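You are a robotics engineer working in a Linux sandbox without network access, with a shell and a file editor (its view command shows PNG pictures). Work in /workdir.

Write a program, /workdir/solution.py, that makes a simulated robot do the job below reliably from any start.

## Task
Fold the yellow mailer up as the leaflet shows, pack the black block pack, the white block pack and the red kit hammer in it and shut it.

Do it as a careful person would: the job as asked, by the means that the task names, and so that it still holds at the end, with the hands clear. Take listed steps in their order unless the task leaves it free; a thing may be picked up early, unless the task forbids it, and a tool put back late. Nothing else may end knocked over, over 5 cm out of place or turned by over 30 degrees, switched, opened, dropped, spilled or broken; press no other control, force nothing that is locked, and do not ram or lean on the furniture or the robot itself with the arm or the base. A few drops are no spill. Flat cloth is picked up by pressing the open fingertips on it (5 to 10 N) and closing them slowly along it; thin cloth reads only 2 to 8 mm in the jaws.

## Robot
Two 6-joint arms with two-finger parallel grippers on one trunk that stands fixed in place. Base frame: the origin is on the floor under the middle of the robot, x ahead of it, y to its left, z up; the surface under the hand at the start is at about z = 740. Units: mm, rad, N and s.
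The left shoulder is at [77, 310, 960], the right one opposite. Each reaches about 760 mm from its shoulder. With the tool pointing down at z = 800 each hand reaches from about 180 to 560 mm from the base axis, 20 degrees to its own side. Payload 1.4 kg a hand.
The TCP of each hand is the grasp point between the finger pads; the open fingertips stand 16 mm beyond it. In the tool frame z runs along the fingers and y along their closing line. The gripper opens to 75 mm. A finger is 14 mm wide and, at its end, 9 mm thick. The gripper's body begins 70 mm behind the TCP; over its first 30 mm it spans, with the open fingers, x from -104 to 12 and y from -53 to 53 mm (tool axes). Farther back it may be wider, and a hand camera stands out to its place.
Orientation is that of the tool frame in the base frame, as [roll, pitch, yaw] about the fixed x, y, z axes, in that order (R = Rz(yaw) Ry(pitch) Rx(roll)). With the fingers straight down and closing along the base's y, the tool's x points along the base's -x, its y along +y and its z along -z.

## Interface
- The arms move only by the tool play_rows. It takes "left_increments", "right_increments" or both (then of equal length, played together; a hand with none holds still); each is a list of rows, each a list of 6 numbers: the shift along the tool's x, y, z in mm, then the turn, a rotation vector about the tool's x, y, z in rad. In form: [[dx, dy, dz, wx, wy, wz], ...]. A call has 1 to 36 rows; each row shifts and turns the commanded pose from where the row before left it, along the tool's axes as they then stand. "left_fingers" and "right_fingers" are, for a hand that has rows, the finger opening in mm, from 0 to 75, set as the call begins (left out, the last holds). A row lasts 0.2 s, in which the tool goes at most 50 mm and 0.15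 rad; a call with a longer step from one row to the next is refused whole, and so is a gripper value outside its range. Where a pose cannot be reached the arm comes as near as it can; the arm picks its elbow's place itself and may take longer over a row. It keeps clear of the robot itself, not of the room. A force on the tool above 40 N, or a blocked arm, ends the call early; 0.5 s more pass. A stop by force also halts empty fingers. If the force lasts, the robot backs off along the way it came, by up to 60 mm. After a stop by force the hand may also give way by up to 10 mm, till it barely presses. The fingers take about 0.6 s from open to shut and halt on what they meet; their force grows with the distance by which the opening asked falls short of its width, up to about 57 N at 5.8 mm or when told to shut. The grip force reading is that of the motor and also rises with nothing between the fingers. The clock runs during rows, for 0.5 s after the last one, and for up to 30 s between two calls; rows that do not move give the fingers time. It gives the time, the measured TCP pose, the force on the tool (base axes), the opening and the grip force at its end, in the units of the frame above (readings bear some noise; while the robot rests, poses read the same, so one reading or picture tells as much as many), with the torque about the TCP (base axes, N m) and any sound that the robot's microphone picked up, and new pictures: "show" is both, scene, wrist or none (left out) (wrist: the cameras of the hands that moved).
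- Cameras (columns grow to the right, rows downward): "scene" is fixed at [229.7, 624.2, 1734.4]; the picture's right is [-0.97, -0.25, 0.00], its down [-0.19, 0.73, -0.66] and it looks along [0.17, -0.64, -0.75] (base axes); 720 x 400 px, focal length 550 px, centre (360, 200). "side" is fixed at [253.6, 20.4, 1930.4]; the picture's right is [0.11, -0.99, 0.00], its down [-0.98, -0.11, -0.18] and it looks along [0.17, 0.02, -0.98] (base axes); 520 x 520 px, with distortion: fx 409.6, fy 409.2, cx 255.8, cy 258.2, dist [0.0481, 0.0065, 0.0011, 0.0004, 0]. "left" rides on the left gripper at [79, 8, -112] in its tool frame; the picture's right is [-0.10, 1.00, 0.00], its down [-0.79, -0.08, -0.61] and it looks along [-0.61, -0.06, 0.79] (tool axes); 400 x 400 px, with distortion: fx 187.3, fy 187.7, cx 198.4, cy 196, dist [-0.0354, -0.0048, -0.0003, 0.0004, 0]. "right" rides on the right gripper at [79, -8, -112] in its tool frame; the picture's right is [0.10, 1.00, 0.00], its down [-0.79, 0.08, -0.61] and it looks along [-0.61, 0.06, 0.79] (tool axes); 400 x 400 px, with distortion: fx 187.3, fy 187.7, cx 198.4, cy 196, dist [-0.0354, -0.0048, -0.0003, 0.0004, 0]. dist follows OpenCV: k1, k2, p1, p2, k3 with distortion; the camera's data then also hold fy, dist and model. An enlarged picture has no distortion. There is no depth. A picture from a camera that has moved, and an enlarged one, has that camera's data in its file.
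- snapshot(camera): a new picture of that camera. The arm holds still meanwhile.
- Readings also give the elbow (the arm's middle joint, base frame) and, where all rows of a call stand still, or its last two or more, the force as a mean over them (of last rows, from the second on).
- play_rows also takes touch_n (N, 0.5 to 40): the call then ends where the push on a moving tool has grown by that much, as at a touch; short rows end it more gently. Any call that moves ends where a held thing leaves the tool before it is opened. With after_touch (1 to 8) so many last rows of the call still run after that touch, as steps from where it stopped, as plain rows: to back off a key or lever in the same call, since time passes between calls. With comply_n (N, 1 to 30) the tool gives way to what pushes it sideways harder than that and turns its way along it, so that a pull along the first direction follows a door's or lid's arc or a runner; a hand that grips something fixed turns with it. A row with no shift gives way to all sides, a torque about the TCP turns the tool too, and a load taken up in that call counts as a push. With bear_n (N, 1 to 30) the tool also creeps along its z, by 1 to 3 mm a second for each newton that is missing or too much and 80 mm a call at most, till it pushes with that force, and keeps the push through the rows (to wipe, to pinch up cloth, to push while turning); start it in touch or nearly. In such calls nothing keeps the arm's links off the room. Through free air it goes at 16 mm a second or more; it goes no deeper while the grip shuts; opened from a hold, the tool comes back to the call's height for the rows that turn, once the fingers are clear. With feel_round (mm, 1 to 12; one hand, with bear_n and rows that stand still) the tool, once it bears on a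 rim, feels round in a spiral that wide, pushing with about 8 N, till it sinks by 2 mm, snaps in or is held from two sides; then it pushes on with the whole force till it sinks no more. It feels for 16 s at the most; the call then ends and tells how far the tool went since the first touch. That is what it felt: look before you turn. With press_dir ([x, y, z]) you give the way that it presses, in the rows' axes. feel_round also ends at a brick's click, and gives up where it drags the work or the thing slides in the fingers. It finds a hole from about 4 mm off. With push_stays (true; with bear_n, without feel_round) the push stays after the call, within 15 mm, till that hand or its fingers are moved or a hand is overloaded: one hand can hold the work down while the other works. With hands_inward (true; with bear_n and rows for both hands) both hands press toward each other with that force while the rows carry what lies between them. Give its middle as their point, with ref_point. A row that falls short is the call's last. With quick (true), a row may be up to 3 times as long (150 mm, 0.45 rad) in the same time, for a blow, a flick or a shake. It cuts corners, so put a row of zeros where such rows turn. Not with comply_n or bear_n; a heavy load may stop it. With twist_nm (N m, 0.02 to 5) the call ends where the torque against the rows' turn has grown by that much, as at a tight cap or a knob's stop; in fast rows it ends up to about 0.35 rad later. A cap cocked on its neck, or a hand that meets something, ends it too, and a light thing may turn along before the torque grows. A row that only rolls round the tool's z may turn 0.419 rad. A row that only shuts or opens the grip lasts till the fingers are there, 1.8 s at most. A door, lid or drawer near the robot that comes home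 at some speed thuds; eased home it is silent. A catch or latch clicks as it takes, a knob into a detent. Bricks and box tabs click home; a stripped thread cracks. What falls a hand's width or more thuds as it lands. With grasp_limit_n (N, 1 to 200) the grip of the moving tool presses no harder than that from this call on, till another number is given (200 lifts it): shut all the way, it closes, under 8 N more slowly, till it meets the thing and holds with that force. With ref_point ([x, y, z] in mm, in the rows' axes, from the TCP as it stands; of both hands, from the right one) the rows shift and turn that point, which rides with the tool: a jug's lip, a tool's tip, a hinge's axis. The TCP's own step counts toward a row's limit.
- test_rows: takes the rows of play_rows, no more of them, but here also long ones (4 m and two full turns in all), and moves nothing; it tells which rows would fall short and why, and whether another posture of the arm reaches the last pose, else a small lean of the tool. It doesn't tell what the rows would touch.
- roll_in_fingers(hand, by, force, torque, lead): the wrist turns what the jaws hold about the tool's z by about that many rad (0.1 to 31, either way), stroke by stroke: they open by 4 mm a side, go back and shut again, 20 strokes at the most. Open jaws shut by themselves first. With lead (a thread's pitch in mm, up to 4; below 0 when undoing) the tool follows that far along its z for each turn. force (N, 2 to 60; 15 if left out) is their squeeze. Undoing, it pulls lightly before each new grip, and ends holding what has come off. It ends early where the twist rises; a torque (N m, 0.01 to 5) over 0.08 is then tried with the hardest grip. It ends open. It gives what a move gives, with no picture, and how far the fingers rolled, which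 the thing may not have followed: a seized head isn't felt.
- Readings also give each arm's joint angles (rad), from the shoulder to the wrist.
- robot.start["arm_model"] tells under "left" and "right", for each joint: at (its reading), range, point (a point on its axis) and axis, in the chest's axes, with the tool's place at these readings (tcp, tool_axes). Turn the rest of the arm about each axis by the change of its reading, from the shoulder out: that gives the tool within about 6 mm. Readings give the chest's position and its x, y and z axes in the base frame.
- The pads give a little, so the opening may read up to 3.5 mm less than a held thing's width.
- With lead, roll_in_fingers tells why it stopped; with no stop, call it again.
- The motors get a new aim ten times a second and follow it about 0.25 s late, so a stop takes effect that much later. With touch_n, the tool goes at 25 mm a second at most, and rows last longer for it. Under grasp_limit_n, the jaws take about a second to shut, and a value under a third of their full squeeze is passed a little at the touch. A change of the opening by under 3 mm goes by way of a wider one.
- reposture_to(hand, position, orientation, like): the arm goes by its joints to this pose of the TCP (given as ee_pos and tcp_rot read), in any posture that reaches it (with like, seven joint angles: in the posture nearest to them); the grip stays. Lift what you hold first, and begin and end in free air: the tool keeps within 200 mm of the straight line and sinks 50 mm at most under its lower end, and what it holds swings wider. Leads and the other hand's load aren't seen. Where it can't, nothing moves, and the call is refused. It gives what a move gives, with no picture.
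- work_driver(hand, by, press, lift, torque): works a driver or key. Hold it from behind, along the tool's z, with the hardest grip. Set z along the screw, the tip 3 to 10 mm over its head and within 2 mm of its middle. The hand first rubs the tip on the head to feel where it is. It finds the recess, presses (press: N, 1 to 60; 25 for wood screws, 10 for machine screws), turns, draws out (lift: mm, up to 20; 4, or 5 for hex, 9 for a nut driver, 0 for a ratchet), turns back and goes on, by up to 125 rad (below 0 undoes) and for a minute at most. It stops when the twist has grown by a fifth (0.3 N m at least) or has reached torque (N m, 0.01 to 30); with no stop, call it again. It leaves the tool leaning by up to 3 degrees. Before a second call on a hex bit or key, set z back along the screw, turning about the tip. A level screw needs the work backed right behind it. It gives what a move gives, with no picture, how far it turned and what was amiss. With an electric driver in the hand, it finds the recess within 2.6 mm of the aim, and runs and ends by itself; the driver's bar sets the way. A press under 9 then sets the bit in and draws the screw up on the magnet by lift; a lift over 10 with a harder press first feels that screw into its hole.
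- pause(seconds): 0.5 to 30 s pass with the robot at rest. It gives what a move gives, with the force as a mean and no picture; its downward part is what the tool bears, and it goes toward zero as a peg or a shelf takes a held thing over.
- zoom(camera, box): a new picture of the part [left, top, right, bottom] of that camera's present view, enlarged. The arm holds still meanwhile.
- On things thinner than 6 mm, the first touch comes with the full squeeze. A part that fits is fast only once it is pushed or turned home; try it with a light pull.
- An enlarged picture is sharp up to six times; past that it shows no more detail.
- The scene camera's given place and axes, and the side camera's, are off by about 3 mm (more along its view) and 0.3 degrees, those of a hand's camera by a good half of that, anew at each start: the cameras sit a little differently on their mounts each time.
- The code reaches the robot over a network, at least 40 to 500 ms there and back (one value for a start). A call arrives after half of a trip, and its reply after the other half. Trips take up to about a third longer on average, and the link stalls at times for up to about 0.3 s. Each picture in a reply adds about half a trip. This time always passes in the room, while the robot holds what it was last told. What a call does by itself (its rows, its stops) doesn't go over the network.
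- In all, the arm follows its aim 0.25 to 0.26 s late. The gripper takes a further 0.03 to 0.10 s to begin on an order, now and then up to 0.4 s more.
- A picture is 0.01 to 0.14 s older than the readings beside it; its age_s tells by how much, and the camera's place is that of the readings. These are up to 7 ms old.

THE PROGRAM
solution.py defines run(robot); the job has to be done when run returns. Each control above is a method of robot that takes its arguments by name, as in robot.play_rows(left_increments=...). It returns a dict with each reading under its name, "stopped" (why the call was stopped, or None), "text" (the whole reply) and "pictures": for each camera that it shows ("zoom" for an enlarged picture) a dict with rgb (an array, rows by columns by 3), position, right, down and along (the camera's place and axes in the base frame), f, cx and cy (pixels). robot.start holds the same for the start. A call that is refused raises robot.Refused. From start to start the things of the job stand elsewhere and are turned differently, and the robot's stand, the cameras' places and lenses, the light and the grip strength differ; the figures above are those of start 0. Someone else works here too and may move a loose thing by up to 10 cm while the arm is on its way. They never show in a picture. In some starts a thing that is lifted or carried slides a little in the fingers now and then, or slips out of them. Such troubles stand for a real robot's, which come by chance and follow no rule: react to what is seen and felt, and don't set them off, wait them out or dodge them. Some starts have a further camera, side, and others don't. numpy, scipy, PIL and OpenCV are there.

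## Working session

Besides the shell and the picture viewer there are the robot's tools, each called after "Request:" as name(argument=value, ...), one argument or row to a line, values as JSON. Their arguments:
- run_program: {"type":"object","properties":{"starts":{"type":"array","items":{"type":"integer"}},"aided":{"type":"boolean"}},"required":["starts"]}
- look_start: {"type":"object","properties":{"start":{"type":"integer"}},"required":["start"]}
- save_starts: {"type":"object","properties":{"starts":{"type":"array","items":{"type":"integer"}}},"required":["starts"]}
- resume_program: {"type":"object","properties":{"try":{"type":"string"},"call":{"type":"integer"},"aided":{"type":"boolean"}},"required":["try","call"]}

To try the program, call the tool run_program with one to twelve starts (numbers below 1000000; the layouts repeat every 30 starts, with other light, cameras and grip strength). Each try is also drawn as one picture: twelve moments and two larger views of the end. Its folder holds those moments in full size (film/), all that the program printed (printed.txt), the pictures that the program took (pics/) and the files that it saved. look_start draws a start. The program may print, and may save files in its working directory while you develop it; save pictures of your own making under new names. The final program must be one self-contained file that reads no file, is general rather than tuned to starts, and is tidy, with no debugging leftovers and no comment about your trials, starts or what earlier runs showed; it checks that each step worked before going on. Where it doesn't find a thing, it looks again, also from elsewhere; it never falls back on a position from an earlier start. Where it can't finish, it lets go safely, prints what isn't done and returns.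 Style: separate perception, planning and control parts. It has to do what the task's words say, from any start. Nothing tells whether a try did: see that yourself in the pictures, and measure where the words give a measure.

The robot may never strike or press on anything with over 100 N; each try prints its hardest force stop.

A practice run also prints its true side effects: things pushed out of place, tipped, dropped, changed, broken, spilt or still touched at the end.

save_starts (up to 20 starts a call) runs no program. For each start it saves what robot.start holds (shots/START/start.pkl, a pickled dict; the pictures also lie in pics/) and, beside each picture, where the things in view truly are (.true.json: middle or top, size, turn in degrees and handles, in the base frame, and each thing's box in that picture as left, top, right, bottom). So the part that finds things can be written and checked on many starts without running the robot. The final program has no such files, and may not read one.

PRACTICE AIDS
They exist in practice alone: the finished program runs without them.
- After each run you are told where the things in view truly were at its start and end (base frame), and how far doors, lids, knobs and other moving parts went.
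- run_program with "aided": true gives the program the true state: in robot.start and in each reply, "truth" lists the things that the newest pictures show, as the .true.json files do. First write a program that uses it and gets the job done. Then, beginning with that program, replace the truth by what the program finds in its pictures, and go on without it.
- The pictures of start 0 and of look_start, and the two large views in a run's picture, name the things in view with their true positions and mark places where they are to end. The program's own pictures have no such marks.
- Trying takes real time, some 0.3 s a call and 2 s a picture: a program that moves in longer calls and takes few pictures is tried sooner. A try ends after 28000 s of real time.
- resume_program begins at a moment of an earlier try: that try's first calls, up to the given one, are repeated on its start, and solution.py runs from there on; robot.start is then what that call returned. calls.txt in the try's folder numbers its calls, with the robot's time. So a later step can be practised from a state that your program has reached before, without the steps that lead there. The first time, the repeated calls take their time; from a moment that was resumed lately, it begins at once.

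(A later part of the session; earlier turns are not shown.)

```bash
cd /workdir; wc dev/*.py; cat dev/p0_geometry.py dev/p1_card.py
```

```text
   26    80  1434 dev/base0.py
   32    95  1781 dev/calib1.py
   24    89  1357 dev/calib2.py
   23    67  1309 dev/calib3.py
   23    60  1512 dev/cam.py
   74   210  4627 dev/geo.py
   13    52   690 dev/mont.py
  262  1327  9921 dev/p0_geometry.py
   86   515  3967 dev/p1_card.py
  104   561  4483 dev/p2_room.py
  406  2807 22282 dev/p3_moves.py
  103   501  4775 dev/p4_arms.py
   11    49   611 dev/planx.py
  160   668 12167 dev/x_dev.py
  152   577 10562 dev/x_exp.py
 1499  7658 81478 total
from functools import lru_cache

import cv2
import numpy as np
from scipy.ndimage import map_coordinates
from scipy.optimize import least_squares
from scipy.spatial.distance import cdist
from scipy.spatial.transform import Rotation

# ---------------------------------------------------------------- geometry

HANDS = ("left", "right")
SIGN = {"left": 1, "right": -1}
DOWN = np.diag([-1.0, 1.0, -1.0])
UP = np.array([0.0, 0.0, 1.0])


def unit(v):
    v = np.asarray(v, float)
    return v / np.linalg.norm(v)


def turn(axis, degrees):
    """Rotation matrix about an axis."""
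    return cv2.Rodrigues(unit(axis) * np.radians(degrees))[0]


def rot_x(degrees):
    return turn((1, 0, 0), degrees)


def rot_y(degrees):
    return turn((0, 1, 0), degrees)


def rot_z(degrees):
    return turn((0, 0, 1), degrees)


def rotvec(matrix):
    return Rotation.from_matrix(matrix[:3, :3]).as_rotvec()


def frame(rotation=np.eye(3), origin=(0, 0, 0)):
    pose = np.eye(4)
    pose[:3, :3] = rotation
    pose[:3, 3] = origin
    return pose


def inverse(pose):
    return frame(pose[:3, :3].T, -pose[:3, :3].T @ pose[:3, 3])


def apply(pose, points):
    return np.asarray(points, float) @ pose[:3, :3].T + pose[:3, 3]


def hinge(point, axis, degrees):
    """Rigid turn about a line."""
    rotation = turn(axis, degrees)
    return frame(rotation, np.asarray(point, float) - rotation @ point)


def nudge(values):
    """Small pose change from a shift (mm) and a rotation vector (degrees)."""
    return frame(cv2.Rodrigues(np.radians(np.array(values[3:6], float)))[0], values[:3])


def blend(a, b, share):
    step = cv2.Rodrigues(rotvec(a[:3, :3].T @ b[:3, :3]) * share)[0]
    return frame(a[:3, :3] @ step, a[:3, 3] + share * (b[:3, 3] - a[:3, 3]))


def gap(a, b):
    """Distance (mm) and angle (degrees) between two poses."""
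    cosine = (np.trace(a[:3, :3].T @ b[:3, :3]) - 1) / 2
    return np.linalg.norm(a[:3, 3] - b[:3, 3]), np.degrees(np.arccos(np.clip(cosine, -1, 1)))


def wrench(force=(0, 0, 0), point=(0, 0, 0), moment=(0, 0, 0)):
    """A force (N) at a point and a moment (N mm), as force and moment about the origin."""
    return np.r_[force, np.cross(point, force) + moment].astype(float)


def move_wrench(pose, load):
    return wrench(pose[:3, :3] @ load[:3], pose[:3, 3], pose[:3, :3] @ load[3:])


def pointing(z, x):
    """The rotation whose z axis is `z` and whose x axis is nearest to `x`."""
    z = unit(z)
    y = unit(np.cross(z, x))
    return np.array([np.cross(y, z), y, z]).T


def heading(pose):
    return np.degrees(np.arctan2(pose[1, 0], pose[0, 0]))


def sin(degrees):
    return np.sin(np.radians(degrees))


def cos(degrees):
    return np.cos(np.radians(degrees))


def wrap(degrees):
    return (degrees + 180) % 360 - 180


# ---------------------------------------------------------------- arm model

JOINT_POINTS = np.array([[60, 0, -41], [80, 0, 0], [80, 0, 264], [325, 0, 324], [364.5, 0, 250], [325, 0, 214.7]])
JOINT_AXES = np.array([[0, 0, 1], [0, 1, 0], [0, 1, 0], [0, 1, 0], [1, 0, 0], [0, 0, 1]], float)
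JOINT_TWISTS = np.array([frame(np.cross(np.eye(3), axis), np.cross(point, axis)) - np.diag([0, 0, 0, 1])
                         for point, axis in zip(JOINT_POINTS, JOINT_AXES)])
JOINT_LOW = np.array([-148, -88, -88, -178, -88, -118.0])
JOINT_HIGH = np.array([148, 118, 85, -2, 88, 118.0])
JOINT_STIFFNESS = np.array([80, 80, 80, 10, 10, 10.0])
TIP = frame(origin=(0, 0, 16))
TIP_AT_REST = frame(DOWN, (281, 0, 83.7)) @ TIP


def read_joints(reply, hand):
    """Joint angles in degrees, counted alike for both arms from the model's rest posture."""
    angles = np.degrees(reply[hand + "_joint angles"])[[0, 1, 3, 4, 5, 6]] - [0, 0, 90, 90, 90, 0]
    return angles * [-SIGN[hand], 1, 1, 1, SIGN[hand], SIGN[hand]]


def read_tip(reply, hand):
    """Pose of the fingertips' middle as the motors give it."""
    rotation = Rotation.from_euler("xyz", reply[hand + "_tcp_rot"]).as_matrix()
    return frame(rotation, reply[hand + "_ee_pos"]) @ TIP


def link_frames(hand, joints):
    """The pose of each link, for one set of joint angles or many."""
    pose, frames = frame(origin=(0, 300 * SIGN[hand], 960)), []
    for twist, angle in zip(JOINT_TWISTS, np.radians(joints).T):
        angle = angle[..., None, None]
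        pose = pose @ (np.eye(4) + np.sin(angle) * twist + (1 - np.cos(angle)) * twist @ twist)
        frames.append(pose)
    return frames


def forward(hand, joints):
    return link_frames(hand, joints)[-1] @ TIP_AT_REST


def joint_torques(hand, joints, load):
    """What each motor bears (N m) for a load: force (N) and its moment about the base's origin (N mm)."""
    frames = link_frames(hand, joints)
    return np.array([f[:3, :3] @ axis @ (load[3:] - np.cross(apply(f, point), load[:3]))
                     for f, point, axis in zip(frames, JOINT_POINTS, JOINT_AXES)]) / 1000


def solve_joints(hand, tip):
    """Closed-form joint angles for one or many fingertip poses, and the reach (mm) that the arm has to spare."""
    wrist = tip[..., :3, :] @ (-44, 0, -182.3, 1) - (60, 300 * SIGN[hand], 960)
    base = np.arctan2(wrist[..., 1], wrist[..., 0])
    r = tip[..., :3, :3] @ DOWN
    c, s = np.cos(base)[..., None], np.sin(base)[..., None]
    ahead, aside = c * r[..., 0, :] + s * r[..., 1, :], c * r[..., 1, :] - s * r[..., 0, :]
    pitch = np.arctan2(ahead[..., 2], r[..., 2, 2])
    yaw = -np.arcsin(np.clip(aside[..., 2], -1, 1))
    roll = np.arctan2(aside[..., 0], aside[..., 1])
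    out = np.hypot(wrist[..., 0], wrist[..., 1]) - 20 + 74 * np.sin(pitch)
    up = wrist[..., 2] + 74 * np.cos(pitch)
    upper, lower, span = 264.0, np.hypot(245, 60), np.hypot(out, up)
    bend = np.arccos(np.clip((span ** 2 - upper ** 2 - lower ** 2) / (2 * upper * lower), -1, 1))
    shoulder = np.arctan2(out, up) - np.arctan2(lower * np.sin(bend), upper + lower * np.cos(bend))
    elbow = bend - np.arctan2(245, 60)
    joints = np.degrees(np.stack([base, shoulder, elbow, pitch - shoulder - elbow, yaw, roll], -1))
    return joints, upper + lower - span


def reach_margin(hand, tip):
    """Room left to the nearest joint limit (degrees) or to the stretched arm (mm)."""
    joints, spare = solve_joints(hand, tip)
    return np.minimum(spare, np.minimum(joints - JOINT_LOW, JOINT_HIGH - joints).min(-1))


class ArmErrors:
    """Where the fingertips truly are for given motor angles: joint offsets and a shift of the base."""

    def __init__(self, hand):
        self.hand = hand
        self.values = np.zeros(15)

    def true_tip(self, joints, values=None):
        values = self.values if values is None else values
        return frame(origin=values[6:9]) @ forward(self.hand, joints + values[:6])

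    def true_camera(self, joints, mount, values=None):
        values = self.values if values is None else values
        return self.true_tip(joints, values) @ nudge(values[9:15]) @ mount

    def motor_joints(self, tip, load):
        """The joint angles to command so that the soft arm truly comes to `tip` and there puts on `load`."""
        joints, _ = solve_joints(self.hand, frame(origin=-self.values[6:9]) @ tip)
        if load.any():
            joints = joints + np.degrees(joint_torques(self.hand, joints, load) / JOINT_STIFFNESS)
        return joints - self.values[:6]

    def fit(self, views):
        """views: (joints, camera mount on the hand, camera pose measured against the blank)."""
        prior = np.r_[np.full(6, 2.5), np.full(3, 10.0), np.full(3, 1.2), np.full(3, 0.2)]

        def residuals(values):
            rows = []
            for joints, mount, seen in views:
                error = inverse(self.true_camera(joints, mount, values) @ inverse(mount)) @ seen @ inverse(mount)
                rows += [*error[:3, 3], *(4 * np.degrees(rotvec(error)))]
            return np.r_[rows, values / prior]

        fit = least_squares(residuals, self.values, loss="soft_l1", f_scale=2.0)
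        self.values = fit.x
        return np.linalg.norm(fit.fun[:-15].reshape(-1, 6)[:, :3], axis=1)


def _chain(a, b, count, radius):
    return [(*p, radius) for p in np.linspace(a, b, count)]


ARM_BALLS = {
    1: np.array(_chain((80, 0, 40), (80, 0, 264), 5, 45)),
    2: np.array(_chain((110, 0, 315), (325, 0, 324), 7, 40)),
    3: np.array(_chain((365, 0, 250), (405, 0, 250), 2, 36) + [(365, 0, 295, 34)]),
}
BODY_BALLS = np.array(
    _chain((-44, 0, -112), (-44, 0, -190), 4, 32)
    + [(x, y, -85, 16) for x in (-88, -60, -32, -4) for y in (-32, 0, 32)]
    + _chain((10, 0, -135), (65, 0, -135), 4, 9) + [(88, 0, -134, 19), (-86, 0, -108, 20)])
FINGER_BALLS = np.array(
    [(-3, 4, -2, 4.5), (3, 4, -2, 4.5), (-13, 5, -13, 5), (2, 5, -13, 5), (-23, 6, -24, 6), (-10, 6, -24, 6),
     (2, 6, -24, 6), (-35, 9, -39, 9), (-17, 9, -39, 9), (0, 9, -39, 9), (-52, 12, -59, 12), (-28, 12, -58, 12),
     (-2, 12, -58, 12), (-72, 13, -71, 12), (-90, 13, -75, 12), (-45, 14, -76, 14), (-4, 14, -76, 14)], float)


def hand_balls(opening):
    """Spheres (x, y, z, radius) that cover a gripper, in the fingertips' frame."""
    finger = FINGER_BALLS + (0, opening / 2, 0, 0)
    return np.vstack([finger, finger * (1, -1, 1, 1), BODY_BALLS])


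def moved_balls(pose, balls):
    middles = balls[..., :3] @ np.swapaxes(pose[..., :3, :3], -1, -2) + pose[..., None, :3, 3]
    return np.concatenate([middles, np.broadcast_to(balls[..., 3:], (*middles.shape[:-1], 1))], -1)


def arm_balls(hand, joints, opening):
    """Spheres that cover an arm, the fingers' first, for one set of joint angles or many."""
    frames = link_frames(hand, joints)
    parts = [(frames[-1] @ TIP_AT_REST, hand_balls(opening))] + [(frames[i], b) for i, b in ARM_BALLS.items()]
    return np.concatenate([moved_balls(pose, balls) for pose, balls in parts], -2)


def ball_gap(a, b):
    a, b = a.reshape(-1, 4), b.reshape(-1, 4)
    return (cdist(a[:, :3], b[:, :3]) - a[:, None, 3] - b[None, :, 3]).min()


# ---------------------------------------------------------------- the mailer's shape
# Mailer frame: origin on the table under the floor's middle, x toward the lid, y to the left.

TABLE = 740.0
CARD = 2.8
SIDES = {"left": 1, "right": -1}


class Panel:
    """A flat piece of the blank. Its own frame sits on its crease: x points away from the crease, z is up."""

    def __init__(self, parent, crease, outward, outline):
        self.parent = parent
        along = np.array([*outward, 0.0])
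        self.flat = frame(np.array([along, np.cross(UP, along), UP]).T, (*crease, CARD / 2))
        corners = apply(inverse(self.flat), [(*p, CARD / 2) for p in outline])
        edges = np.roll(corners, -1, 0) - corners
        self.corners = corners if np.cross(corners, edges)[:, 2].sum() > 0 else corners[::-1]
        edges = np.roll(self.corners, -1, 0) - self.corners
        self.normals = np.cross(edges, UP) / np.linalg.norm(edges, axis=1)[:, None]
        self.offsets = (self.normals * self.corners).sum(1)
        self.length = self.corners[:, 0].max()
        self.stiffness = 0.0274 * np.ptp(self.corners[abs(self.corners[:, 0]) < 1, 1]) if parent else 0

    def distance(self, points):
        """Distance from the card's surface of points given in the panel's frame."""
        outside = np.maximum((points @ self.normals.T - self.offsets).max(-1), 0)
        return np.hypot(outside, np.maximum(abs(points[..., 2]) - CARD / 2, 0))


def _panels():
    def both(half):
        return half + [(u, -v) for u, v in half[::-1]]

    panels = {
        "floor": Panel(None, (0, 0), (1, 0), both([(-66.5, 108), (66.5, 108)])),
        "front": Panel("floor", (-66.5, 0), (-1, 0), both([(-66.5, 106), (-137.7, 106)])),
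        "back": Panel("floor", (66.5, 0), (1, 0), both([(66.5, 105.5), (137.5, 105.5)])),
        "lid": Panel("back", (137.5, 0), (1, 0), both([(137.5, 98), (267.3, 98)])),
        "tuck": Panel("lid", (267.3, 0), (1, 0),
                      both([(267.3, 92.7), (310, 92.7), (319, 91), (326, 86), (330.7, 79), (332.5, 70)])),
    }
    ear = [(135.5, 106), (133, 143), (119.5, 167.5), (74, 167.5), (69.7, 163.5), (69.7, 106)]
    wing = [(142, 98), (142, 104), (144.5, 113), (152.5, 128), (171, 145), (194.5, 159), (239, 159), (260, 98)]
    for side, s in SIDES.items():
        def add(name, parent, crease, outline):
            panels[f"{side} {name}"] = Panel(parent, (crease[0], s * crease[1]), (0, s), [(u, s * v) for u, v in outline])

        add("front ear", "front", (-66.5, 106), [(-u, v) for u, v in ear])
        add("back ear", "back", (66.5, 106), ear)
        add("wing", "lid", (137.5, 98), wing)
        add("outer", "floor", (0, 108), [(-68.2, 108), (-68.2, 180.2), (68.2, 180.2), (68.2, 108)])
        add("top", f"{side} outer", (0, 180.2), [(-64, 180.2), (-64, 186), (64, 186), (64, 180.2)])
        add("inner", f"{side} top", (0, 186), [(-64, 186), (-61, 255.3), (61, 255.3), (64, 186)])
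    return panels


PANELS = _panels()


@lru_cache(4000)
def _crease_frames(angles):
    frames = {}
    for (name, panel), angle in zip(PANELS.items(), angles):
        base = frames[panel.parent] @ inverse(PANELS[panel.parent].flat) if panel.parent else np.eye(4)
        c, s = cos(angle), sin(angle)
        frames[name] = base @ panel.flat @ frame([[c, 0, -s], [0, 1, 0], [s, 0, c]])
    return frames


def crease_frames(angles):
    """Every panel's frame in the mailer frame, for crease angles in degrees (flat where none is given)."""
    return _crease_frames(tuple(angles.get(name, 0) for name in PANELS))


def set_angle(most):
    """The angle that a crease keeps after it was folded this far."""
    return max(0.0, 0.557 * most - 7)


def crease_moment(name, angle, kept=0.0):
    """The moment (N mm) that holds a crease at this angle, if it has kept the angle `kept` so far."""
    elastic = max(12.6, 7 + 0.443 * abs(angle))
    return PANELS[name].stiffness * np.clip(angle - kept, -elastic, elastic)
```

```bash
cd /workdir; cat dev/p2_room.py dev/p4_arms.py
```

```text
# ---------------------------------------------------------------- planning: room for the arms

NO_LOAD = np.zeros(6)
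FINGER_COUNT, HAND_COUNT = 2 * len(FINGER_BALLS), len(hand_balls(0))
PLATE_MIDDLE, PLATE_HALF = np.array([47, 0, 822]), np.array([123, 425, 43])


class Way:
    """A pose of the fingertips, the load that the hand puts on there, and the creases' angles then."""

    def __init__(self, pose, load=NO_LOAD, angles=None):
        self.pose, self.load, self.angles = pose, load, angles


class Step:
    """One stretch of a hand's work, in the mailer's frame.

    `fingers` is the opening asked for and `width` the one expected; `touch` names what the fingers may meet."""

    def __init__(self, name, ways, fingers=None, width=None, grip=None, pace=10, touch=(), rows=1):
        self.name, self.ways, self.fingers, self.grip = name, ways, fingers, grip
        self.width = fingers if width is None else width
        self.pace, self.touch, self.rows, self.hold = pace, touch, rows, 0


def card_gap(balls, states, touch=()):
    """The least room (mm) between spheres in the mailer's frame and the card or the table, and what sets it.

    `balls` has one set of spheres for each of the card's `states`."""
    frames = [crease_frames(angles) for angles in states]
    gaps = {"table": balls[..., 2]}
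    for name, panel in PANELS.items():
        poses = np.array([f[name] for f in frames])
        gaps[name] = panel.distance((balls[..., :3] - poses[:, None, :3, 3]) @ poses[:, :3, :3])
    allowance = 11 * (np.arange(balls.shape[1]) < FINGER_COUNT)
    return min(((d - balls[..., 3] + allowance * (name in touch)).min(), name) for name, d in gaps.items())


def plate_gap(balls):
    outside = np.maximum(abs(balls[..., :3] - PLATE_MIDDLE) - PLATE_HALF, 0)
    return (np.linalg.norm(outside, axis=-1) - balls[..., 3]).min()


def margins(hand, place, angles, steps, others):
    """For each step and each kind of limit, the room that is left: (mm or degrees, what limits, step)."""
    found = []
    for step in steps:
        states = []
        for way in step.ways:
            angles = way.angles or angles
            states.append(angles)
        poses = place @ np.array([way.pose for way in step.ways])
        balls = arm_balls(hand, solve_joints(hand, poses)[0], step.width)
        gaps = [(reach_margin(hand, poses).min() - 2, "reach"), (plate_gap(balls[:, :HAND_COUNT]) - 10, "robot"),
                card_gap(moved_balls(inverse(place), balls), states, step.touch)]
        if len(others):
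            gaps.append((ball_gap(balls, others) - 15, "other arm or things"))
        found += [(room, what, step.name) for room, what in gaps]
    return found


def swept(hand, place, steps):
    """Spheres that cover all the room that an arm takes in these steps."""
    parts = []
    for step in steps:
        poses = place @ np.array([way.pose for way in step.ways[::-3]])
        parts.append(arm_balls(hand, solve_joints(hand, poses)[0], step.width).reshape(-1, 4))
    return np.vstack(parts)


def staying(steps, work):
    """These steps, and a last one in which the hand stays where it is while another's work moves the card."""
    states = [way.angles for step in work for way in step.ways if way.angles][::-2]
    last = steps[-1]
    return steps + [Step("stay", [Way(last.ways[-1].pose, angles=a) for a in states], None, last.width, touch=last.touch)]


def search(score, seeds, strides, enough, rounds=4):
    """Raise a score by changing one value at a time, from the best of some seeds, until it is enough."""
    best, values = max((score(*seed), tuple(seed)) for seed in seeds)
    strides = np.array(strides, float)
    for _ in range(rounds):
        for _ in range(6):
            before = best
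            for change in np.diag(strides)[strides > 0]:
                for sign in (1, -1):
                    while best < enough:
                        tried = tuple(values + sign * change)
                        result = score(*tried)
                        if result <= best + 0.01:
                            break
                        best, values = result, tried
            if best < before + 0.1:
                break
        strides /= 2
    return values, best


def soft_least(values, width=2.0):
    """A little under the least of the values; it rises when any of the lowest does."""
    values = np.array(values)
    return values.min() - width * np.log(np.exp((values.min() - values) / width).sum())


# ---------------------------------------------------------------- control

class Trouble(Exception):
    """A step did not go as planned."""


class Arms:
    """Moves the fingertips along true poses in the base frame, allowing for the arms' errors and softness."""

    def __init__(self, robot):
        self.robot = robot
        self.reply = robot.start
        self.errors = {hand: ArmErrors(hand) for hand in HANDS}
        self.command = {hand: read_tip(self.reply, hand) for hand in HANDS}
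        self.load = {hand: NO_LOAD for hand in HANDS}

    def call(self, control, **arguments):
        reply = getattr(self.robot, control)(**arguments)
        if "time" in reply:
            self.reply = reply
        return reply

    def joints(self, hand):
        return read_joints(self.reply, hand)

    def tip(self, hand):
        return self.errors[hand].true_tip(self.joints(hand))

    def width(self, hand):
        return self.reply[hand + "_width"]

    def balls(self, hand):
        return arm_balls(hand, self.joints(hand) + self.errors[hand].values[:6], self.width(hand))

    def aim(self, hand):
        """The true pose that the hand is told to hold, less the lead that makes its load."""
        joints = solve_joints(hand, self.command[hand])[0]
        bend = np.zeros(6)
        for _ in range(3):
            bend = np.degrees(joint_torques(hand, joints - bend + self.errors[hand].values[:6], self.load[hand])
                              / JOINT_STIFFNESS)
        return self.errors[hand].true_tip(joints - bend)

    def rows(self, hand, ways, pace, least):
        """Commanded poses, one for each row, through ways given in the base frame."""
        pose, load, poses = self.aim(hand), self.load[hand], []
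        for way in ways:
            distance, angle = gap(pose, way.pose)
            count = int(np.ceil(max(distance / pace, angle / 6.5, np.linalg.norm(way.load[:3] - load[:3]) / 2, 0.1)))
            for share in np.arange(1, count + 1) / count:
                joints = self.errors[hand].motor_joints(blend(pose, way.pose, share), load + share * (way.load - load))
                poses.append(forward(hand, joints))
            pose, load = way.pose, way.load
        self.load[hand] = load
        return poses + poses[-1:] * (least - len(poses))

    def follow(self, paths, pace=10, least=1, **options):
        """Play ways for one hand or both; raises Trouble where the robot stops."""
        self.send({hand: self.rows(hand, ways, pace, least) for hand, ways in paths.items()}, **options)

    def send(self, poses, **options):
        count = max(map(len, poses.values()))
        for first in range(0, count, 36):
            increments = {}
            for hand, row_poses in poses.items():
                rows = increments[hand + "_increments"] = []
                for index in range(first, min(first + 36, count)):
                    pose = row_poses[min(index, len(row_poses) - 1)]
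                    change = TIP @ inverse(self.command[hand]) @ pose @ inverse(TIP)
                    rows.append([float(x) for x in (*change[:3, 3], *rotvec(change))])
                    self.command[hand] = pose
            stopped = self.call("play_rows", **increments, **options)["stopped"]
            if stopped:
                for hand in poses:
                    self.command[hand], self.load[hand] = read_tip(self.reply, hand), NO_LOAD
                raise Trouble(stopped)

    def play(self, hand, place, step):
        """Carry out a step that is planned in the frame `place`."""
        options = {}
        if step.fingers is not None:
            options[hand + "_fingers"] = float(step.fingers)
        if step.grip:
            options["grasp_limit_n"] = step.grip
        ways = [Way(place @ way.pose, move_wrench(place, way.load)) for way in step.ways]
        self.follow({hand: ways}, step.pace, step.rows, **options)
        if step.hold:
            self.call("pause", seconds=step.hold)

    def glide(self, hand, stations, opening=None):
        """Go through free air by the joints, past stations given as true poses."""
        joints, poses = solve_joints(hand, self.command[hand])[0], []
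        for station in stations:
            target = self.errors[hand].motor_joints(station, NO_LOAD)
            fine = [forward(hand, q) for q in np.linspace(joints, target, 9)]
            strides = np.array([gap(a, b) for a, b in zip(fine, fine[1:])]).max(0) * 8
            count = int(np.ceil(max(strides[0] / 35, strides[1] / 7.5, 0.1)))
            poses += [forward(hand, q) for q in np.linspace(joints, target, count + 1)[1:]]
            joints = target
        self.load[hand] = NO_LOAD
        self.send({hand: poses}, **({} if opening is None else {hand + "_fingers": float(opening)}))
```

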